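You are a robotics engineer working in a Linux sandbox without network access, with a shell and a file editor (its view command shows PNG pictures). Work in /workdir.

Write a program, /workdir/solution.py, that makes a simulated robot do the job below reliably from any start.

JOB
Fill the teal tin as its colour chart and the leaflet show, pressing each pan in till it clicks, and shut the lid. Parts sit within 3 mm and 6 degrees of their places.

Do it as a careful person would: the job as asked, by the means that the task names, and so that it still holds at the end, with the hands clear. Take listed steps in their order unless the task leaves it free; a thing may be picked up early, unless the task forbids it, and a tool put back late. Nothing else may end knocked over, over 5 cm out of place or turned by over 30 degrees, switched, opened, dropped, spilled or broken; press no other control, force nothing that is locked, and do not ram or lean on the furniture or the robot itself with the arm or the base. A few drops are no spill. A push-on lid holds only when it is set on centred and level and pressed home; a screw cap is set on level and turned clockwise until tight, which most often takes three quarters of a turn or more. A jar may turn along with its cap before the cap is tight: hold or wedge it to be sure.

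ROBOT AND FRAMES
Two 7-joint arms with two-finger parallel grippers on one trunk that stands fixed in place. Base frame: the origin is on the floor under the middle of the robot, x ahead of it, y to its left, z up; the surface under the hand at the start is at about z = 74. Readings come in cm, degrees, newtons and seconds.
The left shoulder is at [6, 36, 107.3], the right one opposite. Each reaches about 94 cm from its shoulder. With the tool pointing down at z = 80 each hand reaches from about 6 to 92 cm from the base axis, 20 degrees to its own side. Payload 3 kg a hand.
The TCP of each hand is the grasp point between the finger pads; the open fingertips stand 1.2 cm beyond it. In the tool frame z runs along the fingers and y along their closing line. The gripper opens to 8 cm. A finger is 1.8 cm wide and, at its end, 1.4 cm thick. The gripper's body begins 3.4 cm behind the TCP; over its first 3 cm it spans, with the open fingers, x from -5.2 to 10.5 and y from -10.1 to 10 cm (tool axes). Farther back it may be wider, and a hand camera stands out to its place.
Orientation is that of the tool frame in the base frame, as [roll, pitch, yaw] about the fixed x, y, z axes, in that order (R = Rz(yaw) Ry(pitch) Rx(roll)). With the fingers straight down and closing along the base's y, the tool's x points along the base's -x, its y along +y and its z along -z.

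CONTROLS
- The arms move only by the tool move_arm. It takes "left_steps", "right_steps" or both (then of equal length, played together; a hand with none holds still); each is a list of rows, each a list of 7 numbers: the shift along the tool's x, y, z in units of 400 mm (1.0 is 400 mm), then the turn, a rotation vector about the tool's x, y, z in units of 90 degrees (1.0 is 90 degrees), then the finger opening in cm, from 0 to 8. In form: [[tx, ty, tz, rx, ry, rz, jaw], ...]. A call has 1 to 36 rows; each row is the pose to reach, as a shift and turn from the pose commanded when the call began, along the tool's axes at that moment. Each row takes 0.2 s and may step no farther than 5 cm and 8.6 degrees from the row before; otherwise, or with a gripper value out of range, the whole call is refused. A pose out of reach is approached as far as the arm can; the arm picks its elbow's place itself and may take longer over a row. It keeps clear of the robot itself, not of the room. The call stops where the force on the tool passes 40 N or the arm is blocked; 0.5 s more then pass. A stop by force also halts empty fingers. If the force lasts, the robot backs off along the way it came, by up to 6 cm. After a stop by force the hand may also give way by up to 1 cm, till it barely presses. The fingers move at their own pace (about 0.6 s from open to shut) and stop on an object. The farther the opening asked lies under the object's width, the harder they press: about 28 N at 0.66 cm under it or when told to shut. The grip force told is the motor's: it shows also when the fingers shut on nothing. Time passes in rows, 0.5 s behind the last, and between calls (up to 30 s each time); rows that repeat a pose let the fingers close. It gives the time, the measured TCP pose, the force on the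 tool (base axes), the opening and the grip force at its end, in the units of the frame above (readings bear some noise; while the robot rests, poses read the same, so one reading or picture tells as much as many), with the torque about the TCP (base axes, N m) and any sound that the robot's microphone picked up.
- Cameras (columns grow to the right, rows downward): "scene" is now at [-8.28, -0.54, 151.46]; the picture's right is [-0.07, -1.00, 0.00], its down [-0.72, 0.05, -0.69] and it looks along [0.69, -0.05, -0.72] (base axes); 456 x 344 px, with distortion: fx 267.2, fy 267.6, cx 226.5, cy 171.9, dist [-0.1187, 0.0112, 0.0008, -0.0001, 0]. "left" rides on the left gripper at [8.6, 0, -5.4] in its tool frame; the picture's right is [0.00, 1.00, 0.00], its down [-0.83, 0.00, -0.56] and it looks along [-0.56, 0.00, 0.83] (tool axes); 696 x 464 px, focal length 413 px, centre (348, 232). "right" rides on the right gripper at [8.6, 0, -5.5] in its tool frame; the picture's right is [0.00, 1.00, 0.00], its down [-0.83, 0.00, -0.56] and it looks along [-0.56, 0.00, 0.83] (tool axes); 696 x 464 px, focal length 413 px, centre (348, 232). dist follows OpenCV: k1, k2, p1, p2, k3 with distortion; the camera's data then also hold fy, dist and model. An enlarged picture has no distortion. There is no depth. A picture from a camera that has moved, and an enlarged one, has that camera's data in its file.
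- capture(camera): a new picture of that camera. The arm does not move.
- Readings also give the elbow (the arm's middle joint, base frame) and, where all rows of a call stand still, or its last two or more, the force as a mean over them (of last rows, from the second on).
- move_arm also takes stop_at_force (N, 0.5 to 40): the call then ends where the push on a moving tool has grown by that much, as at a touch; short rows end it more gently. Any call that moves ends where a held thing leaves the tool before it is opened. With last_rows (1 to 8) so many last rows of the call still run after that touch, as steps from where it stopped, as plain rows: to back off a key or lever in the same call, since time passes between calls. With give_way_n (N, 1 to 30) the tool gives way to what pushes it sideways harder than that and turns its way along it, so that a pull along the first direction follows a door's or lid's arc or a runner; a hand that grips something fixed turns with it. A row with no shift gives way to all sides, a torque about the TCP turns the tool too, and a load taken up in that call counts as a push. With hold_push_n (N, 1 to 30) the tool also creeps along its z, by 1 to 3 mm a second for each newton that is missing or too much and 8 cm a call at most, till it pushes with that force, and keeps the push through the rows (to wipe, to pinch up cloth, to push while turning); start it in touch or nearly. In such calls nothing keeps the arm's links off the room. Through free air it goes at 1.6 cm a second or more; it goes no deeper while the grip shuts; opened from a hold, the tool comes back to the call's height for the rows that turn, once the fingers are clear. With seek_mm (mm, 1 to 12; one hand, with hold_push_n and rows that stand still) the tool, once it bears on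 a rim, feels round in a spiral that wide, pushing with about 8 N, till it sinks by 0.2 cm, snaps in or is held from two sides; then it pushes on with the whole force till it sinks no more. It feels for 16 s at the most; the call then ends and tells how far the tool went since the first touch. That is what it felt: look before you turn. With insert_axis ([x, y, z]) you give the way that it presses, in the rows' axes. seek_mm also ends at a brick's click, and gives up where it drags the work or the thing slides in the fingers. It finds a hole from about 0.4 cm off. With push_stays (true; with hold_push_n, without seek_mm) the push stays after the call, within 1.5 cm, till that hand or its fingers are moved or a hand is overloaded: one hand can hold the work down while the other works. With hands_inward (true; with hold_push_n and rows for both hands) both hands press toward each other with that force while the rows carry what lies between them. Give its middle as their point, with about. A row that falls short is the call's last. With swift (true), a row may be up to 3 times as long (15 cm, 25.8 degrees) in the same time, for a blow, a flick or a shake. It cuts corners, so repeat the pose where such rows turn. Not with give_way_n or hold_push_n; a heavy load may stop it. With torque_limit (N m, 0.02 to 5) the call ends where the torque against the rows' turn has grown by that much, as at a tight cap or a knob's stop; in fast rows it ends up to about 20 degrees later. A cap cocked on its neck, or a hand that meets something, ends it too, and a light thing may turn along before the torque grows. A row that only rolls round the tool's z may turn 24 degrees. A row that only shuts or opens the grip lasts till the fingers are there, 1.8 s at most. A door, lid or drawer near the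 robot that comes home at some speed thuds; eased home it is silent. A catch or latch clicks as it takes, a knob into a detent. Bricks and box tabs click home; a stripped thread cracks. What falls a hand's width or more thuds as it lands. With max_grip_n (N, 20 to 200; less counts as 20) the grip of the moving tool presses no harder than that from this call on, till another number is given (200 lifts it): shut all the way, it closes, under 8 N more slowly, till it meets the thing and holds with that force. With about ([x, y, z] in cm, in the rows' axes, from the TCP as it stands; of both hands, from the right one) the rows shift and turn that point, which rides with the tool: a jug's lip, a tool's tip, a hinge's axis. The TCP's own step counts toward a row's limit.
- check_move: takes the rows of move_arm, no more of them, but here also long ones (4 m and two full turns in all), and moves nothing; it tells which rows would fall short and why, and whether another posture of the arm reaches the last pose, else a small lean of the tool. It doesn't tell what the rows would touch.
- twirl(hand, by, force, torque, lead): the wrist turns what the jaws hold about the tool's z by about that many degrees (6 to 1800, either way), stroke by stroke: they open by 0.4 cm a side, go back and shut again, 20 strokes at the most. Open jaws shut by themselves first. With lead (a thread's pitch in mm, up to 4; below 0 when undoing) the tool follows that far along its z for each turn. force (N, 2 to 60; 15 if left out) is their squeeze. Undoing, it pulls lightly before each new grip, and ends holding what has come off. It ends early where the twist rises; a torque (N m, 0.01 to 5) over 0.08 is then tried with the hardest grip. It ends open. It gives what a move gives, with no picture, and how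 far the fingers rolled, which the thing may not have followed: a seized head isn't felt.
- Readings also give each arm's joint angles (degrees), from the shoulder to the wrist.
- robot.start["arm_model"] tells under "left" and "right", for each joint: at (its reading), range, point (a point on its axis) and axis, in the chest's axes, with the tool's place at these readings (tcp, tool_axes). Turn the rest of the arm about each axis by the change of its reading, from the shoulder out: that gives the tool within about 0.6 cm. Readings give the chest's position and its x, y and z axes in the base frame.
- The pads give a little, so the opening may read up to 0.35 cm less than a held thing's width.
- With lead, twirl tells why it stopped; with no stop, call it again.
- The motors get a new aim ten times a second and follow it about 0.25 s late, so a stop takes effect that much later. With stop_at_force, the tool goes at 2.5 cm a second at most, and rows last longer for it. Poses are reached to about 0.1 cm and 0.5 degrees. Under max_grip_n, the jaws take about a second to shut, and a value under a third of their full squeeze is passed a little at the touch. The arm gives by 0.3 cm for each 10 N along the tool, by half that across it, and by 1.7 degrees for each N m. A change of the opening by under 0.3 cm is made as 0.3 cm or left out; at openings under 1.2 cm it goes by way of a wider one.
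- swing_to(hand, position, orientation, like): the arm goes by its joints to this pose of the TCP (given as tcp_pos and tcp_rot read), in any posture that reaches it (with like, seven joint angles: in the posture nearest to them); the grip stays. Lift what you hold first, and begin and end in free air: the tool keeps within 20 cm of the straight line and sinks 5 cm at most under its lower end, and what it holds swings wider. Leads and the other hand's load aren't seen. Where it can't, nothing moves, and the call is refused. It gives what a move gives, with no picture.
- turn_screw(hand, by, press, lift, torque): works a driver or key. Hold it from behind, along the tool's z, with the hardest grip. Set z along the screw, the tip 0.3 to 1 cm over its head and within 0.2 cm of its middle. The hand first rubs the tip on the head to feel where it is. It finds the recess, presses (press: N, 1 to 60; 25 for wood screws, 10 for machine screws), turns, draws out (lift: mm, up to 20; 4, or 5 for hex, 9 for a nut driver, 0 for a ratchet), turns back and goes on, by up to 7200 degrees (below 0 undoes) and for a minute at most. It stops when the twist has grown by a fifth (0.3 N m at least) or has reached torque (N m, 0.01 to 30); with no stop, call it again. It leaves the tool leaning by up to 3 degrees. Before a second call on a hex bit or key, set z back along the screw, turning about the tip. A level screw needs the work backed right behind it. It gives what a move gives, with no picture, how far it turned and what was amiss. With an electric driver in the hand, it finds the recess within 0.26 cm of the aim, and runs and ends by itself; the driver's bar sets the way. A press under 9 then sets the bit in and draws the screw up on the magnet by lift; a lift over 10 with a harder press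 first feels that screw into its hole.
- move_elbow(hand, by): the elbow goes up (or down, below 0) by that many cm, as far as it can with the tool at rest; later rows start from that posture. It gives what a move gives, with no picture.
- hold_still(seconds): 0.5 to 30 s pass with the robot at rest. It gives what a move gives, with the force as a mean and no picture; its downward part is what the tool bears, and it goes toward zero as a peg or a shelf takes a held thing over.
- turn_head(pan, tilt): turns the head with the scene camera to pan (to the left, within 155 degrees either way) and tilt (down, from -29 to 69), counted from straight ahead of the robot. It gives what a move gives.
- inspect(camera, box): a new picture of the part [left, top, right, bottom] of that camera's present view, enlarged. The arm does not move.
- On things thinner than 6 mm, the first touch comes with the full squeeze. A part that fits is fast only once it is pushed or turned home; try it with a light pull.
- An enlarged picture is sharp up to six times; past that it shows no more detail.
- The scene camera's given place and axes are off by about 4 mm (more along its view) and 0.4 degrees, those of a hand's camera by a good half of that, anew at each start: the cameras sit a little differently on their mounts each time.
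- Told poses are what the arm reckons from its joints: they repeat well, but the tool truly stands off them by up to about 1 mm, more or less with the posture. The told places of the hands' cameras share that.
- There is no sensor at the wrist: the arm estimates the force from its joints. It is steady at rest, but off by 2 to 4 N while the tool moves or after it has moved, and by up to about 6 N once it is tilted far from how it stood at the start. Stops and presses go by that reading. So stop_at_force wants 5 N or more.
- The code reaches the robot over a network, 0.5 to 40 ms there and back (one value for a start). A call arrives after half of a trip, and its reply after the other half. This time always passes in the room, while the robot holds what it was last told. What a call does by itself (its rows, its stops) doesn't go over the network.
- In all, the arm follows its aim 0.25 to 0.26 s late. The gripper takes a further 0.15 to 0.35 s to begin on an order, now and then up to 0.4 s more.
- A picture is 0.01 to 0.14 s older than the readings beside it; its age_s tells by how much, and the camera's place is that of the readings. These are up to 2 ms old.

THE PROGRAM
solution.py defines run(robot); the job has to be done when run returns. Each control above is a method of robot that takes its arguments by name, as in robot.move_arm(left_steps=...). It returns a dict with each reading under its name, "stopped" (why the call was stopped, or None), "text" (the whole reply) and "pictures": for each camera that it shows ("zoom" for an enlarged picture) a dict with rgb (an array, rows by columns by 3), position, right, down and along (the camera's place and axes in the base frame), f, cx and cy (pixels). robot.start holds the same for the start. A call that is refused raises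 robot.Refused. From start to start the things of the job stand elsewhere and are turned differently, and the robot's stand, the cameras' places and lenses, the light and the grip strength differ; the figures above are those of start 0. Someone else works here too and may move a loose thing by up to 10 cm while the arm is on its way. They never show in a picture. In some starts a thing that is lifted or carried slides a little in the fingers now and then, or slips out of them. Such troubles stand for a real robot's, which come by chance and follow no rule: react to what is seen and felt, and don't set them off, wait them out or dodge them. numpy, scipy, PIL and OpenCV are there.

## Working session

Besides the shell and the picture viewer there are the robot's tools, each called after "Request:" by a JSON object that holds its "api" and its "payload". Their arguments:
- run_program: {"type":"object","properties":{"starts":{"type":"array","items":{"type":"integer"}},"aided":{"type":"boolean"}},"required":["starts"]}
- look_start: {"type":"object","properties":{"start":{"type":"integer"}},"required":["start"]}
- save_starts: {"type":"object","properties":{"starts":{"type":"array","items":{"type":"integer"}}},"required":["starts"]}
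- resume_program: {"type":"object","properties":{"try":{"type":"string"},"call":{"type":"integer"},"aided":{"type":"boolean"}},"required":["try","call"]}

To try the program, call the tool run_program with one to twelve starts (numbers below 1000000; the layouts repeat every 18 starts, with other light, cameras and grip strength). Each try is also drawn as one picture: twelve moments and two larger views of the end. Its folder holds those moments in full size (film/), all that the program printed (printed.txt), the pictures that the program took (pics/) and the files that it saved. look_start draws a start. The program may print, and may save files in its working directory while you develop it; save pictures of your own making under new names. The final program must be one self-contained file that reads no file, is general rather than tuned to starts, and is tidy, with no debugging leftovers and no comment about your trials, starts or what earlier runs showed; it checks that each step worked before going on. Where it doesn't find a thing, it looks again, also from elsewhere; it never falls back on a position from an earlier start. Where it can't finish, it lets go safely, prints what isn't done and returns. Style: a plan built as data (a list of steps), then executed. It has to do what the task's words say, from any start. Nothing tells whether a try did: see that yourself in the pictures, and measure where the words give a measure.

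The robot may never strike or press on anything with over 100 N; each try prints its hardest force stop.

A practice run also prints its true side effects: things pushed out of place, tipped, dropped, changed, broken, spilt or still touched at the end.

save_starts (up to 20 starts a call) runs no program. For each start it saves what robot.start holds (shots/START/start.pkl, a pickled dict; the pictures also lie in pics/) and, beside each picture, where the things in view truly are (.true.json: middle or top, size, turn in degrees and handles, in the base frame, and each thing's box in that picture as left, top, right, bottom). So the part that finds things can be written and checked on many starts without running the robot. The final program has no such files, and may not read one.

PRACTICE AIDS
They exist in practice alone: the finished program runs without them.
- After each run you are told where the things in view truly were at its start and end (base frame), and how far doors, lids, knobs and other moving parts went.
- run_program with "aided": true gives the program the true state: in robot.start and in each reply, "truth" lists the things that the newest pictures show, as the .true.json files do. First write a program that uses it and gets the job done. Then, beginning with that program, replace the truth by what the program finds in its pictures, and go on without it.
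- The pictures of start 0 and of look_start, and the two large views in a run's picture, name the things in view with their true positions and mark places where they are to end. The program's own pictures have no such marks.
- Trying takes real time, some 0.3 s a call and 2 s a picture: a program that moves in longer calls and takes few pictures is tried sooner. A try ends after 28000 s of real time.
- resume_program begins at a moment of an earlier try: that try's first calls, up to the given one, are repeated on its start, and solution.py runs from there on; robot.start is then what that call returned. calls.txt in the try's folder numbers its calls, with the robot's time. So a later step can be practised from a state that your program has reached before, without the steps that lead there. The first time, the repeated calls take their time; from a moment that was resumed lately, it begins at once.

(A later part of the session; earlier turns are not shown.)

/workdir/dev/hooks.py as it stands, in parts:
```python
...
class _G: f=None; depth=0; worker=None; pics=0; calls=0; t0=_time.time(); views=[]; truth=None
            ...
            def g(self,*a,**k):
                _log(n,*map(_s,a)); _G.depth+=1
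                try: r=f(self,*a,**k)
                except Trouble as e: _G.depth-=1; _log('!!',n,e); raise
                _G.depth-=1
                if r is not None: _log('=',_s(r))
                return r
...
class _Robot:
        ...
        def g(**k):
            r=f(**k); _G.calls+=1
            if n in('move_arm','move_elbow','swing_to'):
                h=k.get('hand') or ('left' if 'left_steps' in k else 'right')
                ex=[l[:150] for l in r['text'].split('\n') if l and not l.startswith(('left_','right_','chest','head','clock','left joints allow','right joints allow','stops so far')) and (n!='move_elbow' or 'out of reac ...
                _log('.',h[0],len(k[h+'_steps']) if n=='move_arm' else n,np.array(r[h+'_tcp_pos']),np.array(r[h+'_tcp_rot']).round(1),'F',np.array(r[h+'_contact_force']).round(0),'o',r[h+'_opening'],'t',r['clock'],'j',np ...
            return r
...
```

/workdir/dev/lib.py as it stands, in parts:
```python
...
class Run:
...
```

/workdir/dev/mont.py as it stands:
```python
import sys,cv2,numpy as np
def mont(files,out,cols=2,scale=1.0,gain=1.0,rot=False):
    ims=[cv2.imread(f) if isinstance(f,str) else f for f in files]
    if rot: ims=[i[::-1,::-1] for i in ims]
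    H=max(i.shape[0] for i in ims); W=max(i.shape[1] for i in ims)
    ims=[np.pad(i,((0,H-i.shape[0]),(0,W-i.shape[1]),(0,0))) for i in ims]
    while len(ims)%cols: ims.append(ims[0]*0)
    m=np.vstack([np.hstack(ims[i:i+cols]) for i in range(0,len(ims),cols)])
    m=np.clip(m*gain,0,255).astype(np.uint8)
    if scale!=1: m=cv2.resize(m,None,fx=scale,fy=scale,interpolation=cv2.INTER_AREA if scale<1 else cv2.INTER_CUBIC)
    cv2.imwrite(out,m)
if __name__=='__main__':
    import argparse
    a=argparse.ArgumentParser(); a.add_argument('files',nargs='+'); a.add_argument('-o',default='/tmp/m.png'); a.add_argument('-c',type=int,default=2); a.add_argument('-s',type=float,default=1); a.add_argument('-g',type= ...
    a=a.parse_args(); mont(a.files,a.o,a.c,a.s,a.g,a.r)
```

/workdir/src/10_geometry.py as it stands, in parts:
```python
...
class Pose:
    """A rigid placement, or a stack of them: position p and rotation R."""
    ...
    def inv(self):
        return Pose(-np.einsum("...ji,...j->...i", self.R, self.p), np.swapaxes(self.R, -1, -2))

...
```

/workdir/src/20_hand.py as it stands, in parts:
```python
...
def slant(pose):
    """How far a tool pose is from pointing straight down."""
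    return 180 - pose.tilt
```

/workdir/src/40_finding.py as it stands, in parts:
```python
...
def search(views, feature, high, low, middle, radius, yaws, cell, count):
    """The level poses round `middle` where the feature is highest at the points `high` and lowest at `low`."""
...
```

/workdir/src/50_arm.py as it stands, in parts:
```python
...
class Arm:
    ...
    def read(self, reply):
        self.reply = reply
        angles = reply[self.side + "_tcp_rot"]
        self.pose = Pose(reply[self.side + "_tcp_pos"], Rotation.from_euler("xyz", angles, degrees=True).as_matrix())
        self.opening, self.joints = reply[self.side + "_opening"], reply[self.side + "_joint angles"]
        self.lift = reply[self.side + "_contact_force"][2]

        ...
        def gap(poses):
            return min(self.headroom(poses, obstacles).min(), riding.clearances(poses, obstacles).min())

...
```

```bash
cd /workdir && python - <<'EOF'
import json
d=json.load(open('shots/3/pics/000_scene.true.json'))
for t in d['things'][:4]: print(t)
EOF
sed -n 1,92p src/30_views.py
```

```text
{'name': 'teal tin', 'centre': [64.2, -17.1, 74.8], 'size': [22.6, 14.0, 1.6], 'yaw': 96.0, 'tilt': 0, 'foot_top_z': [74.0, 75.6], 'box': [207, 150, 266, 183]}
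{'name': 'white eraser', 'centre': [58.8, -44.8, 75.4], 'size': [2.8, 3.4, 1.6], 'yaw': 88.0, 'tilt': 0, 'foot_top_z': [74.6, 76.2], 'box': [299, 162, 307, 170]}
{'name': 'travel brush', 'centre': [70.6, -40.5, 76.2], 'size': [17.0, 1.0, 1.0], 'yaw': -90.0, 'tilt': 9, 'foot_top_z': [75.6, 76.8], 'box': [267, 145, 302, 150]}
{'name': 'large green pan', 'centre': [53.0, 16.5, 75.4], 'size': [2.2, 3.4, 1.6], 'yaw': 38.0, 'tilt': 0, 'foot_top_z': [74.6, 76.2], 'box': [151, 189, 161, 199]}
# ---------------------------------------------------------------- pictures and edge fitting

class View:
    """One picture with its camera; the camera's axes are right, down and along."""

    def __init__(self, picture):
        u, _, vt = np.linalg.svd(np.column_stack([picture[k] for k in ("right", "down", "along")]))
        self.camera = Pose(picture["position"], u @ vt)
        self.f = np.array([picture["f"], picture.get("fy", picture["f"])], float)
        self.centre = np.array([picture["cx"], picture["cy"]], float)
        self.dist = picture.get("dist")
        self.rgb = np.asarray(picture["rgb"])[..., :3]
        self.size = np.array(self.rgb.shape[1::-1], float)
        self.hidden = Boxes()
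        self._smooth, self._grain = {}, {}

    @property
    def eye(self):
        return self.camera.p

    def behind(self, boxes):
        """The same picture, with more known to be in the way."""
        view = copy.copy(self)
        view.hidden = self.hidden + boxes
        return view

    def box(self, point, width):
        """The part of this picture that shows `width` cm round a point."""
        half = self.size / 2 * np.clip(width * self.scale(point) / self.size[0], 1 / 6, 1)
        middle = np.clip(self.project(point), half, self.size - half)
        return [float(x) for x in (*(middle - half), *(middle + half))]

    def smooth(self, sigma):
        if sigma not in self._smooth:
            self._smooth[sigma] = cv2.GaussianBlur(self.rgb.astype(np.float32), (0, 0), sigma)
        return self._smooth[sigma]

    def project(self, points):
        q = (np.asarray(points, float) - self.eye) @ self.camera.R
        xy = q[..., :2] / np.maximum(q[..., 2:], 1e-3)
        if self.dist is not None:
            r2 = np.minimum((xy * xy).sum(-1, keepdims=True), 2.5)
            xy = xy * (1 + self.dist[0] * r2 + self.dist[1] * r2 * r2)
        return xy * self.f + self.centre

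    def rays(self, pixels):
        xy = (np.asarray(pixels, float) - self.centre) / self.f
        return np.concatenate([xy, np.ones_like(xy[..., :1])], -1) @ self.camera.R.T

    def on_level(self, pixels, z):
        rays = self.rays(pixels)
        return self.eye + rays * ((z - self.eye[2]) / np.minimum(rays[..., 2:], -1e-3))

    def scale(self, point):
        """Pixels to the cm at that point."""
        return self.f[0] / max((np.asarray(point) - self.eye) @ self.camera.R[:, 2], 1.0)

    def frames(self, points, border=3.0):
        uv = self.project(points)
        return ((uv > border) & (uv < self.size - border)).all(-1)

    def sees(self, points, border=3.0):
        points = np.asarray(points, float).reshape(-1, 3)
        return self.frames(points, border) & ~self.hidden.hide(self.eye, points)

    def pixels(self, uv, sigma=0.8):
        """Colours at picture places, given as rows by columns by 2."""
        uv = np.clip(uv - 0.5, -5, 5000).astype(np.float32)
        return cv2.remap(self.smooth(sigma), uv[..., 0], uv[..., 1], cv2.INTER_LINEAR, borderMode=cv2.BORDER_REPLICATE)

    def slopes(self, lines, across):
        """How the colour changes along lines of pixels, each the mean of five lines side by side."""
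        profile = sum(self.pixels(lines + k * across) for k in (-2, -1, 0, 1, 2)) / 5
        slope = (profile[:, 2:] - profile[:, :-2]) / 2
        return slope, np.sqrt((slope * slope).mean(2))

    def grain(self, spread):
        """The strength of the changes that plain surfaces show."""
        if spread not in self._grain:
            lines = np.stack(np.meshgrid(np.arange(0.3, self.size[0]), np.arange(8.3, self.size[1], 12)), -1)
            self._grain[spread] = float(np.median(self.slopes(lines, np.array([0, spread]))[1]))
        return self._grain[spread]

    def colours(self, points, sigma=0.8):
        return self.pixels(self.project(points).reshape(1, -1, 2), sigma)[0]


class Edges:
    """Points on a thing's edges, with the way along each edge and the way across it.

    `across` points to the side that is brighter, and `signed` (0 to 1) tells how sure that is.
    """
```

```bash
cd /workdir && cat > dev/bias.py <<'EOF'
exec(open('/workdir/dev/lib.py').read())
import re,collections
S=collections.defaultdict(list)
for d in sorted(sum((glob.glob('/workdir/runs/'+p) for p in sys.argv[1:]),[])):
    try: r=Run(d.split('/')[-1])
    except Exception: continue
    z={}
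    for l in open(d+'/log.txt'):
        m=re.search(r'c(\d+)\s+\. (\w) (\w+) \[(.*?)\] .* o ([\d.]+)',l)
        if m: z[int(m[1])]=(float(m[4].split()[2]),float(m[5]))
    last=None
    for f in r.fits:
        who,c,ns,hs,name,p0,p1,filled=f; p0,p1=Pose(*p0),Pose(*p1); cam=r.g['cams'][ns[-1]]; T=Pose(cam[2],cam[3])
        if who=='watch_tin': S['tin z',min(sum(filled)//3,4) if sum(filled)<12 else sum(filled)].append([p1.p[2]-74.8])
        if who=='locate_tin': S['loc z',0].append([p1.p[2]-74.8])
        if who=='check': last=(c,p1)
        if who=='check' and name!='brush' and p1.tilt<1 and np.linalg.norm(p1.p-T.p)<6: S['check z',name].append([min(p1.p[2]-75.4,p1.p[2]-74.8,key=abs)])
        if who=='weigh_up' and last and c-last[0] in(5,6) and last[1].tilt<1 and name!='brush' and slant(T)<3:
            rest=min((75.4,74.8),key=lambda x:abs(x-last[1].p[2])); S['held z',name].append([p1.p[2]-(rest+z[c-1][0]-z[c-2][0]),(T.inv()@p1).p[1]]); last=None
        if who=='lies_in' and p0.gap(p1)[1]<3 and p0.gap(p1)[0]<0.25: S['lies',name].append((p1.p-p0.p)@T.R*(1,1,-1)+(0,0,0.1))
for k in sorted(S,key=str): a=np.array(S[k]); print(k,len(a),'med',np.median(a,0).round(3),'sd',a.std(0).round(3))
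EOF
python dev/bias.py '014_*' '017_start39' '018_*'
```

```text
('check z', 'eraser') 4 med [0.017] sd [0.031]
('check z', 'pan') 167 med [0.039] sd [0.068]
('check z', 'round pan') 7 med [0.065] sd [0.197]
('held z', 'eraser') 3 med [ 0.029 -0.018] sd [0.008 0.007]
('held z', 'pan') 103 med [ 0.025 -0.015] sd [0.073 0.01 ]
('held z', 'round pan') 5 med [ 0.019 -0.024] sd [0.072 0.014]
('lies', 'brush') 5 med [-0.031 -0.003  0.09 ] sd [0.091 0.051 0.058]
('lies', 'eraser') 6 med [-0.053 -0.02  -0.004] sd [0.03  0.087 0.041]
('lies', 'pan') 85 med [0.004 0.005 0.181] sd [0.041 0.046 0.036]
('lies', 'round pan') 5 med [0.027 0.063 0.165] sd [0.015 0.09  0.026]
('loc z', 0) 48 med [-0.001] sd [0.07]
('tin z', 0) 27 med [-0.003] sd [0.037]
('tin z', 1) 22 med [-0.01] sd [0.07]
('tin z', 12) 43 med [-0.076] sd [0.132]
('tin z', 13) 45 med [0.188] sd [0.188]
('tin z', 14) 11 med [0.04] sd [0.061]
('tin z', 2) 23 med [-0.004] sd [0.089]
('tin z', 3) 22 med [-0.01] sd [0.069]
```

```bash
cd /workdir && wc -l src/*.py && cat src/70_scout.py
```

```text
    16 src/00_head.py
   181 src/10_geometry.py
    42 src/20_hand.py
   217 src/30_views.py
   207 src/35_things.py
   110 src/40_finding.py
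   138 src/42_parts.py
    56 src/44_brush_chart.py
   232 src/50_arm.py
   330 src/60_bench.py
   253 src/70_scout.py
   330 src/80_worker.py
    45 src/90_plan.py
  2157 total
# ---------------------------------------------------------------- looking round

TABLE = 74.0
FAR = 34.0
TILES = [np.array([x, y, x + 0.546, y + 0.546]) for x in (0.086, 0.368) for y in (0.043, 0.41)]
FLIP = turned(rot("x", 180))
OTHER_COLOUR = 30.0


class Load:
    """A part in a hand; `held` is its pose in the tool's frame."""

    def __init__(self, arm, part, held):
        self.arm, self.part, self.held = arm, part, held

    def boxes(self):
        return self.part.kind.box.at(self.held)


def read_paint(part, view):
    """Notes the paint's colour, and on which side it is, as far as the picture shows."""
    for pose in (part.pose, part.pose @ FLIP):
        colour = paint_colour(part.kind, pose, view)
        if colour is not None:
            painted = colour.min() < 0.8
            part.pose = pose if painted else pose @ FLIP
            part.colour = colour if painted else part.colour
            return


class Scout:
    """Takes the cameras round and keeps the bench up to date."""

    def __init__(self, robot):
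        self.robot = robot
        self.arms = [Arm(robot, side) for side in ("left", "right")]
        self.bench = Bench(self.arms, TABLE)
        self.tin = self.bench.tin
        self.middle = None
        self.load = None
        self.hints = []

    # --- going

    def travel(self, arm, pose, jaw=None):
        others = Boxes.union([other.body() for other in self.arms if other is not arm])
        load = self.load.boxes() if self.load and self.load.arm is arm else Boxes()
        arm.travel(pose, self.bench.obstacles() + others, load, jaw)

    def park(self, *arms):
        for arm in arms or self.arms:
            if not arm.parked:
                with suppress(Trouble):
                    self.travel(arm, arm.lay_by())
                if arm.pose.p[2] < self.bench.table + 25:
                    raise Trouble(f"the {arm.side} hand does not get clear of the table")
                arm.swing_to_rest()

    def go(self, arm, pose, jaw=None):
        """Takes one hand to a pose, with the other out of the way."""
        self.park(*(other for other in self.arms if other is not arm or arm.twisted))
        self.travel(arm, pose, jaw)

    def look_at(self, targets, distance=FAR, **how):
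        arm, pose = self.bench.viewpoint(targets, distance, arms=self.load and [self.load.arm], **how)
        self.go(arm, pose, None if self.load else WIDE)
        return arm

    def see_past_load(self, arm, *where):
        view = arm.see(*where)
        return view.behind(self.load.boxes().grown(0.05).at(view.tool)) if self.load else view

    # --- the table and the tin

    def find_lenses(self):
        for arm in self.arms:
            if not arm.find_lens():
                self.park(arm)
                arm.find_lens()

    def survey_table(self):
        """Finds the boards, the table's edge and the leaflet with the head's camera."""
        def zoom(point, width):
            return View(self.robot.inspect(camera="scene", box=whole.box(point, width))["pictures"]["zoom"])

        bench, (pan, tilt) = self.bench, self.robot.start["head pan, tilt"]
        self.park()
        for turn in (0, 15, -15):
            if turn:
                self.robot.turn_head(pan=pan + turn, tilt=tilt)
            whole = View(self.robot.capture(camera="scene")["pictures"]["scene"])
            ahead = whole.on_level(whole.centre, bench.table + BOARD_HEIGHT)
            boards = find_boards([whole, *(zoom(ahead + (0, y, 0), 58) for y in (24, -24))], ahead)
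            if len(boards) == 2:
                self.middle = np.mean([board.p for board in boards], 0)
                behind = self.middle + (25, 0, -0.4)
                edge = find_table_edge([whole], boards)
                bench.boards, bench.edge = boards, edge.along(edge.inv()(self.middle) * (0, 1, 0))
                bench.walls = BEYOND_TABLE.at(bench.edge)
                bench.leaflet = find_leaflet([whole, zoom(behind + 12 * UP, 62)], behind) or bench.leaflet
                if bench.leaflet:
                    return
        if not bench.boards:
            raise Trouble("the boards are not to be seen")

    def place_tin(self, pose, anchor=(0, 0, 0)):
        """Enters the tin as level; a slant that the camera saw is taken out about the point `anchor` of the tin."""
        flat = rot("z", pose.yaw)
        self.tin.pose = Pose(pose(anchor) - flat @ anchor, flat)
        self.bench.table = self.tin.pose.p[2] - Tin.TRAY

    def locate_tin(self):
        """Finds the tin, from where it was last seen or from between the boards."""
        tin, last = self.tin, self.tin.pose.p if self.tin.pose else self.middle
        for shift, turn in (((0, 0, 0), 0), ((-8, 0, 0), 50), ((8, 0, 0), -50), ((0, 15, 0), -25), ((0, -15, 0), 25)):
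            point = np.array([*last[:2], self.bench.table + Tin.TRAY]) + shift
            arm = self.look_at(point + rectangle(0, 0, 8, 8), turn=turn)
            views = [self.see_past_load(arm)]
            fit = find_tin(tin, views, point, 14)
            if fit.score > 0.6 and fit.seen > 200:
                views.append(self.see_past_load(arm, fit.pose.p, 30))
                return self.place_tin(fit_edges(tin, fit.pose, views, (0.15, 0.06), NEARLY_LEVEL).pose)
        raise Trouble("the tin is not to be seen")

    def watch_tin(self, arm, anchor):
        """Brings the tin's pose up to date from a hand that hovers over it."""
        tin, view = self.tin, self.see_past_load(arm)
        fits = []
        for shift in ((0, 0, 0), (0.3, 0, 0), (-0.3, 0, 0), (0, 0.3, 0), (0, -0.3, 0)):
            fits.append(fit_edges(tin, tin.pose.along(shift), [view], (0.5, 0.25, 0.1, 0.05), NEARLY_LEVEL))
            if fits[-1].score > 0.9:
                break
        fit = max(fits, key=lambda fit: fit.score)
        if fit.score < 0.8 or fit.pose.gap(tin.pose)[0] > 1.2:
            self.locate_tin()
            raise Trouble("the tin was not where it had been")
        self.place_tin(fit.pose, anchor)

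    def watch_marks(self, view):
        """Corrects the tin's place by a close picture of its wells."""
        tin = self.tin
        fit = fit_edges(tin.marks(tin.pose, view), tin.pose, [view], (0.2, 0.08, 0.04), (0.2, 0.2, *[0.002] * 4))
        if fit.seen > 12:
            if fit.score < 0.5:
                raise Trouble("the tin has moved under the hand")
            self.place_tin(fit.pose)

    def read_chart(self):
        """Measures how far the lid stands open and reads the colour of each well off the chart."""
        tin, pans = self.tin, self.tin.rows[0] + self.tin.rows[1]
        for turn in (0, 60, -60):
            lid = tin.lid(tin.pose)
            swatches = lid(np.array([(*well.swatch, Tin.CHART_DEPTH - 0.5) for well in pans]))
            view = self.look_at(swatches, turn=turn, facing=-lid.R[:, 2]).see(swatches.mean(0), 32)
            angle = lid_angle(tin, view)
            if angle:
                tin.angle = angle
                for well, colour in chart_colours(tin, view, angle).items():
                    well.colour = colour
            if all(well.colour is not None for well in pans):
                return
        raise Trouble("the colour chart is not to be read")

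    # --- the parts

    def screens(self):
        return self.tin.lid_boxes(self.tin.pose) + self.tin.contents().at(self.tin.pose)

    def check(self, arm, part):
        """Takes a close picture of a part and fits it anew; tells whether it is there."""
        view = arm.see(part.pose.p, 5 + 2 * np.linalg.norm(part.kind.half))
        fit = fit_part(part.kind, part.pose, [view.behind(self.screens() + self.bench.loose(part))], (0.4, 0.15, 0.05))
        if fit.score < 0.7 or fit.seen < 30:
            return False
        part.pose = fit.pose
        read_paint(part, view)
        return True

    def take_stock(self, arm, view):
        """Strikes out the parts that a picture should show and does not, and enters those that are new."""
        bench, view = self.bench, view.behind(self.screens())
        for part in list(bench.parts):
            clear = view.behind(bench.loose(part))
            if clear.sees(part.pose(part.kind.hull)).mean() > 0.9 and fit_part(part.kind, part.pose, [clear]).score < 0.6:
                bench.parts.remove(part)
        ground = bench.ground() + self.tin.base_boxes(self.tin.pose)
        for part in find_parts(view, ground, bench.loose()):
            if self.check(arm, part) and bench.loose().distance(part.pose.p)[0] > 0.3:
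                bench.parts.append(part)

    def scan(self, point, turn=0.0):
        """Looks over the table round a point."""
        bench = self.bench
        arm = self.look_at(point + rectangle(0, 0, 8, 8), turn=turn)
        whole = arm.see()
        for index, board in enumerate(bench.boards):
            if whole.sees(board.p)[0]:
                bench.boards[index] = fit_edges(BOARD_EDGES, board, [whole], (2, 0.8, 0.3), (1.5, 1.5, *[0.01] * 3, 4)).pose
        for tile in TILES:
            self.take_stock(arm, arm.see(box=(tile * np.tile(whole.size, 2)).tolist()))
        brush = None if self.have(BRUSH) else find_brush(whole.behind(self.screens()), bench.ground())
        if brush and self.check(arm, brush):
            bench.parts.append(brush)
            if brush.pose.p[2] > bench.ground().top(brush.pose.p)[0] + 1.2:
                bench.rests = BRUSH_RESTS.at(level(*brush.pose.p, heading(brush.pose.R[:, 2])))

    def lookouts(self):
        """Where to look for what is missing: where it was last, on the boards, then all over the table."""
        bench = self.bench
        hints, self.hints = self.hints[::-1], []
        around = [bench.edge((x, y, 0)) for x in (10, 30) for y in (0, -22, 22, -44, 44)]
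        likely = [*hints, *(board.p for board in bench.boards)]
        for points, turn in ((likely, 0), (likely, 60), ([self.tin.pose.p, *around], 0), (likely, -60), (around, -60)):
            yield from ((np.array([*point[:2], bench.table + 1]), turn) for point in points)

    def seek(self, enough):
        """Looks round till `enough` holds."""
        for point, turn in self.lookouts():
            if enough():
                return
            with suppress(Trouble):
                self.scan(point, turn)

    def have(self, kind):
        return [part for part in self.bench.parts + ([self.load.part] if self.load else []) if part.kind is kind]

    def wanted(self, kind):
        return [well for well in self.tin.wells if well.kind is kind and not well.filled]

    def find_all(self):
        """Looks for all that is yet to go into the tin; what stays hidden is sought again when its turn comes."""
        self.seek(lambda: all(len(self.have(kind)) >= len(self.wanted(kind)) for kind in (*KINDS, BRUSH)))
        self.hints = []

    def find_for(self, well):
        if self.hints or not self.part_for(well):
            self.find_all()
        if not self.part_for(well):
            raise Trouble(f"the part for the {well.name} is not to be found")
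        return self.part_for(well)

    def part_for(self, well):
        """The part that belongs in a well, or None; a pan whose paint has not shown yet may be any."""
        parts, wells = self.have(well.kind), self.wanted(well.kind)
        if well.kind is not PAN or not parts:
            return parts[0] if parts else None
        gaps = np.array([[OTHER_COLOUR if part.colour is None else colour_gap(part.colour, other.colour)
                          for part in parts] for other in wells])
        pairs = dict(zip(*linear_sum_assignment(gaps ** 2)))
        index = pairs.get(wells.index(well))
        return None if index is None else parts[index]
```

```bash
cd /workdir && cat src/80_worker.py
```

```text
# ---------------------------------------------------------------- the work

TOUCH = 8.0


class Worker(Scout):
    """Takes the parts, sets them in and shuts the lid."""

    # --- taking and setting down

    def mind_load(self):
        """Makes sure that the hand still holds its part."""
        load = self.load
        if load and load.arm.opening < width_in(load.part.kind, load.held.inv()) - 0.6:
            self.hints.append(load.arm.pose.p)
            self.load = None
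            raise Trouble(f"the {load.part.kind.name} has slipped from the fingers")

    def weigh_up(self, view=None):
        """Measures how the part sits in the hand; tells whether it shows there."""
        self.mind_load()
        load = self.load
        arm, part = load.arm, load.part
        view = view or arm.see(arm.pose(load.held.p), 3 + 2 * np.linalg.norm(part.kind.half))
        guess = view.tool @ load.held
        fit = fit_edges(part.kind, guess, [view], (0.1, 0.05, 0.04), (0.4, 0.4, 0.4, 8, 8, 8))
        for x, z, turn in itertools.product((0, -0.5, 0.5), (0, 0.4), (0, -15, 15)):
            if fit.score > 0.85:
                break
            start = Pose(guess.p + view.tool.R @ (x, 0, z), rot(view.tool.R[:, 1], turn) @ guess.R)
            other = fit_edges(part.kind, start, [view], (0.4, 0.2, 0.1, 0.04), (1, 1, 1, 20, 20, 20))
            fit = other if other.score > fit.score + 0.03 else fit
        if fit.score > 0.5:
            part.pose = fit.pose
            read_paint(part, view)
            load.held = view.tool.inv() @ part.pose
        return fit.score > 0.5

    def take(self, part, grasp):
        """Takes a part, unless a last look from above shows that it lies otherwise than planned for."""
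        arm, planned = grasp.arm, part.pose
        self.go(arm, (planned @ grasp.hold).along((0, 0, -HOVER)), grasp.jaw)
        if not self.check(arm, part):
            self.bench.parts.remove(part)
            self.hints.append(planned.p)
            raise Trouble(f"the {part.kind.name} is not where it was")
        if planned.gap(part.pose)[0] > 0.5 or planned.gap(part.pose)[1] > 6:
            return
        pose = part.pose @ grasp.hold
        arm.move(pose.along((0, 0, -1.8)))
        self.bench.parts.remove(part)
        self.hints.append(part.pose.p)
        if arm.nudge(pose.p - arm.pose.p, step=0.45, stop_at_force=TOUCH):
            raise Trouble("the fingers have met something")
        arm.arrive(pose)
        arm.grip(0)
        self.load = Load(arm, part, clamped(part.kind, arm.pose.inv() @ part.pose))
        self.mind_load()
        arm.nudge(CARRY * UP, step=1.0)
        if not self.weigh_up():
            raise Trouble(f"the {part.kind.name} does not show in the hand")
        self.hints.pop()

    def let_go(self, play):
        """Opens the fingers a little and draws them off; the part counts as lying where it was let go."""
        arm, part = self.load.arm, self.load.part
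        part.pose, self.load = arm.pose @ self.load.held, None
        arm.grip(arm.opening + 0.13 + play)
        arm.nudge(HOVER * UP, step=1.2)
        return part

    def put_down(self, takers, shun=None):
        """Sets the held part down where it is better to take, upright if that can be done."""
        bench, load = self.bench, self.load
        arm, part = load.arm, load.part
        rank = min(upright_rank(part.kind, part.pose.R), 2)
        choices = [(max(rank, 1), takers), (max(rank, 1), self.arms), (3, ()), (4, ())]
        pose = next(filter(None, (bench.landing(arm, part, load.held, *choice, shun) for choice in choices)), None)
        if not pose:
            raise Trouble(f"there is no place to put the {part.kind.name} down")
        self.go(arm, pose.shifted(2.5 * UP))
        self.weigh_up()
        spot = pose(load.held.p)
        floor = bench.ground().top(spot + 2 * UP)[0]
        arm.nudge(UP * (floor + 0.1 - lowest(part.kind, arm.pose @ load.held)), stop_at_force=TOUCH)
        self.let_go(1.0)
        part.pose = squared(part.pose)
        part.pose = part.pose.shifted(UP * (floor - lowest(part.kind, part.pose)))
        self.find_again(arm, part)

    def find_again(self, arm, part):
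        """Enters a part that was let go, as the hand's camera shows it."""
        if self.check(arm, part):
            self.bench.parts.append(part)
        else:
            self.take_stock(arm, arm.see(part.pose.p, 14))
            self.hints.append(part.pose.p)

    def fetch(self, well, takers):
        """Takes the part for a well, or first does what it takes to get at it."""
        bench, part = self.bench, self.find_for(well)
        distance, turn = well.miss(self.tin.pose.inv() @ part.pose)
        if distance < 0.6 and turn < 20 and not bench.grasps(part, fine_holds(part), takers):
            return self.coax(takers[0], well, part)
        grasp = bench.next_grasp(part, takers)
        if grasp:
            return self.take(part, grasp)
        blocker = bench.blocker(part)
        grasp = blocker and bench.next_grasp(blocker, self.arms, shun=part)
        if grasp:
            return self.take(blocker, grasp)
        grasp = bench.any_grasp(part)
        if grasp:
            return self.take(part, grasp)
        if self.tin.covers(part.pose.p) or not self.bring_tin_near(part):
            raise Trouble(f"no hand gets at the part for the {well.name}")

    # --- filling the tin

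    def set_in(self, well):
        """Brings the held part over its well, steers it by both as one picture shows them, and lets it drop in."""
        def aim():
            pose = self.bench.entry(arm, well, load.held)
            if not pose:
                raise Trouble(f"the {kind.name} has shifted in the fingers")
            return pose

        def over(gap):
            pose = aim()
            return pose.shifted(UP * max(0.0, tin.pose.p[2] + gap - lowest(kind, pose @ load.held)))

        tin, load = self.tin, self.load
        arm, kind = load.arm, well.kind
        self.go_in_from_front(arm, over(CARRY))
        self.watch_tin(arm, well.seat.p * (1, 1, 0))
        self.weigh_up()
        for _ in range(3):
            arm.move(over(1.3), step=0.8)
            arm.nudge(over(0.7).p - arm.pose.p, stop_at_force=TOUCH)
            view = arm.see((tin.pose @ well.seat).p + 0.6 * UP, 4.5 + 2 * np.linalg.norm(kind.half))
            self.weigh_up(view)
            self.watch_marks(view.behind(load.boxes().grown(0.05).at(view.tool)))
            if aim().gap(arm.pose)[1] < 1.3:
                break
        foot = load.held(kind.foot)
        arm.nudge(over(0.12)(foot) - arm.pose(foot), stop_at_force=TOUCH)
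        arm.trim(foot, aim()(foot), 0.025)
        if arm.pose.p[2] > aim().p[2] + 0.06:
            arm.nudge(UP * (aim().p[2] - arm.pose.p[2]), step=0.2, stop_at_force=TOUCH)
        self.mind_load()
        self.accept(arm, well, self.let_go(0.4))

    def go_in_from_front(self, arm, pose):
        """To a pose over the tin; from outside it comes by the front, so as to carry little over the rest."""
        tin = self.tin
        gate = pose.shifted(tin.pose.R[:, 1] * (-Tin.HALF[1] - 2 - tin.pose.inv()(pose.p)[1]))
        if not tin.covers(arm.pose.p) and arm.room(Pose.stack([gate]), WIDE / 2, self.bench.obstacles())[0] > 0.9:
            self.go(arm, gate)
        self.go(arm, pose)

    def lies_in(self, arm, well, height=0.28):
        """Whether the hand's camera shows a part in the well, at most that much above its seat."""
        tin, kind = self.tin, well.kind
        seat = tin.pose @ well.seat
        others = Boxes.union([w.kind.box.at(w.seat) for w in tin.wells if w.filled and w is not well]).at(tin.pose)
        view = arm.see(seat.p + 0.5 * UP, 4.5 + 2 * np.linalg.norm(kind.half))
        view = view.behind(others + Tin.DECK.at(tin.pose))
        fit = fit_edges(kind, seat.shifted(0.1 * UP), [view], (0.3, 0.12, 0.05), (0.3, 0.3, 0.3, 6, 6, 6))
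        distance, turn = well.miss(tin.pose.inv() @ fit.pose)
        return fit.score > 0.55 and distance < 0.25 and turn < 5 and fit.pose.p[2] - seat.p[2] < height

    def hover_over(self, arm, well, height):
        """Brings the shut fingertips to that height over the part in a well."""
        top = (self.tin.pose @ well.seat).p + well.kind.half[0 if well.kind is BRUSH else 2] * UP
        holds = fine_holds(Part(well.kind, well.seat))
        entry = self.bench.entry(arm, well, holds[0].inv()) or self.bench.entry(arm, well, holds[1].inv())
        self.go(arm, Pose(top + (TIP + height) * UP, entry.R), 0.0)
        arm.grip(0)
        return top

    def coax(self, arm, well, part):
        """Strokes a part that has caught on the rim of its well, too deep to be gripped, till it drops in."""
        top = self.hover_over(arm, well, HOVER)
        self.watch_tin(arm, well.seat.p * (1, 1, 0))
        self.bench.parts.remove(part)
        if not self.lies_in(arm, well) and self.check(arm, part):
            way = (self.tin.pose @ well.seat).p - part.pose(part.kind.foot) + 0.5 * part.pose.R[:, 2] * (part.kind is not BRUSH)
            highest = part.pose(part.kind.hull)[:, 2].max()
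            arm.move(Pose((*top[:2], highest + TIP + 0.3), arm.pose.R), step=1.0)
            arm.nudge(-0.55 * UP, step=0.1, stop_at_force=5)
            arm.nudge(0.3 * unit(way * (1, 1, 0)), step=0.1)
            arm.nudge(HOVER * UP, step=1.0)
        self.accept(arm, well, part)

    def accept(self, arm, well, part):
        if not self.lies_in(arm, well):
            self.find_again(arm, part)
            raise Trouble(f"the {part.kind.name} has not dropped into its place")
        well.filled = True

    def fill(self, well):
        for _ in range(12):
            if well.filled:
                return
            takers = self.bench.setters(well)
            if not takers:
                self.bring_tin_near()
            elif not self.load:
                self.fetch(well, takers)
            elif self.load.part is self.part_for(well) and self.bench.entry(self.load.arm, well, self.load.held):
                self.set_in(well)
            else:
                self.put_down(takers, self.part_for(well))
        raise Trouble(f"the part for the {well.name} does not get there")

    def push_home(self, arm, top, depth, most):
        """Presses on a point with shut fingers, ever harder up to `most`, till it clicks; tells whether it did."""
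        arm.move(Pose(top + (TIP + 0.3) * UP, arm.pose.R), step=1.0)
        free, pushed = arm.lift, 0.0
        try:
            for further in (0.3 + depth, *[0.2] * 8):
                stopped = arm.nudge(-further * UP, step=0.2, stop_at_force=30)
                pushed += further
                if arm.heard("snap", "click"):
                    return True
                if stopped or arm.lift - free > most:
                    break
            return False
        finally:
            arm.nudge((pushed + 2.0) * UP, step=0.8)

    def press(self, well):
        """Presses a pan in till it clicks; one that lies fully down and yields to no push is home already."""
        self.fill(well)
        arm = self.bench.setters(well)[0]
        top = self.hover_over(arm, well, 1.65)
        if any(self.push_home(arm, top + 0.15 * UP, 1.0, 30) for _ in range(2)):
            return
        if not self.lies_in(arm, well, 0.15):
            well.filled = False
            self.hints.append(top)
            raise Trouble(f"the {well.name} does not click")

    # --- the tin and its lid

    def bring_tin_near(self, *needed):
        """Shifts the tin, if the hands would not reach all of it or the parts round it; tells whether it did."""
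        bench = self.bench
        if self.load:
            self.put_down(self.arms)
        for parts in ([part for part in bench.parts if bench.can_take(part, self.tin, *bench.parts)], needed):
            if bench.workable(0.5, parts):
                return False
            shift = bench.tin_shift(parts)
            if shift:
                self.drag_tin(*shift)
                return True
        raise Trouble("the tin cannot be brought within reach")

    def drag_tin(self, grasp, goal):
        """Pinches the tin's wall and slides the tin over the table."""
        tin, (arm, hold, jaw) = self.tin, grasp
        self.go(arm, (tin.pose @ hold).shifted(HOVER * UP), jaw)
        self.watch_tin(arm, hold.p * (1, 1, 0))
        arm.move((tin.pose @ hold).shifted(UP))
        if arm.nudge((tin.pose @ hold).p - arm.pose.p, stop_at_force=TOUCH):
            raise Trouble("the fingers have met the tin")
        arm.grip(0)
        distance, angle = tin.pose.gap(goal)
        count = math.ceil(max(distance / 0.6, angle / 2.0, 1))
        try:
            arm.follow([tin.pose.toward(goal, (i + 1) / count) @ hold for i in range(count)])
        finally:
            self.place_tin(arm.pose @ hold.inv())
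            arm.grip(jaw)
            arm.nudge(HOVER * UP, step=1.0)
        self.locate_tin()

    def lid_way(self):
        way = self.bench.lid_push()
        if not way:
            raise Trouble("no hand gets at the lid")
        return way

    def lower_lid(self):
        """Pushes the lid over from behind, till it lies on its clasp."""
        if not self.bench.lid_push():
            self.bring_tin_near()
        arm, path = self.lid_way()
        self.go(arm, path[0], 0.0)
        arm.grip(0)
        try:
            arm.follow(arm.between(arm.pose, path[1], 1.0), stop_at_force=TOUCH)
            arm.follow(arm.between(arm.pose, path[2], 0.4) + path[3:])
        except Trouble:
            arm.nudge(UP * (path[0].p[2] + 2 - arm.pose.p[2]), step=2.0)
            raise
        self.tin.angle = Tin.AJAR

    def snap_lid(self):
        arm, path = self.lid_way()
        self.go(arm, path[-1], 0.0)
        top = np.array([*arm.pose.p[:2], self.tin.pose.p[2] + Tin.HINGE[2] + Tin.LID_DEPTH])
        if not self.push_home(arm, top + 1.4 * UP, 1.8, 25):
            raise Trouble("the lid does not click shut")

    # --- when something goes wrong

    def recover(self, again):
        """Lifts the hands off whatever they met; after a bump, or when trouble comes again, looks round anew."""
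        bumped = any(arm.reply["stopped"] for arm in self.arms)
        with suppress(Trouble):
            self.mind_load()
        for arm in self.arms:
            if arm.pose.p[2] < self.bench.table + 8:
                with suppress(Trouble):
                    if not self.load and arm.opening > arm.jaw + 0.3:
                        arm.grip(arm.opening + 1.0)
                    arm.nudge(3 * UP, step=1.0)
        if (bumped or again) and self.tin.pose and self.tin.angle > Tin.AJAR:
            with suppress(Trouble):
                self.park()
                self.locate_tin()

    def clear_hands(self):
        if self.load:
            self.put_down(self.arms)
        self.park()
```

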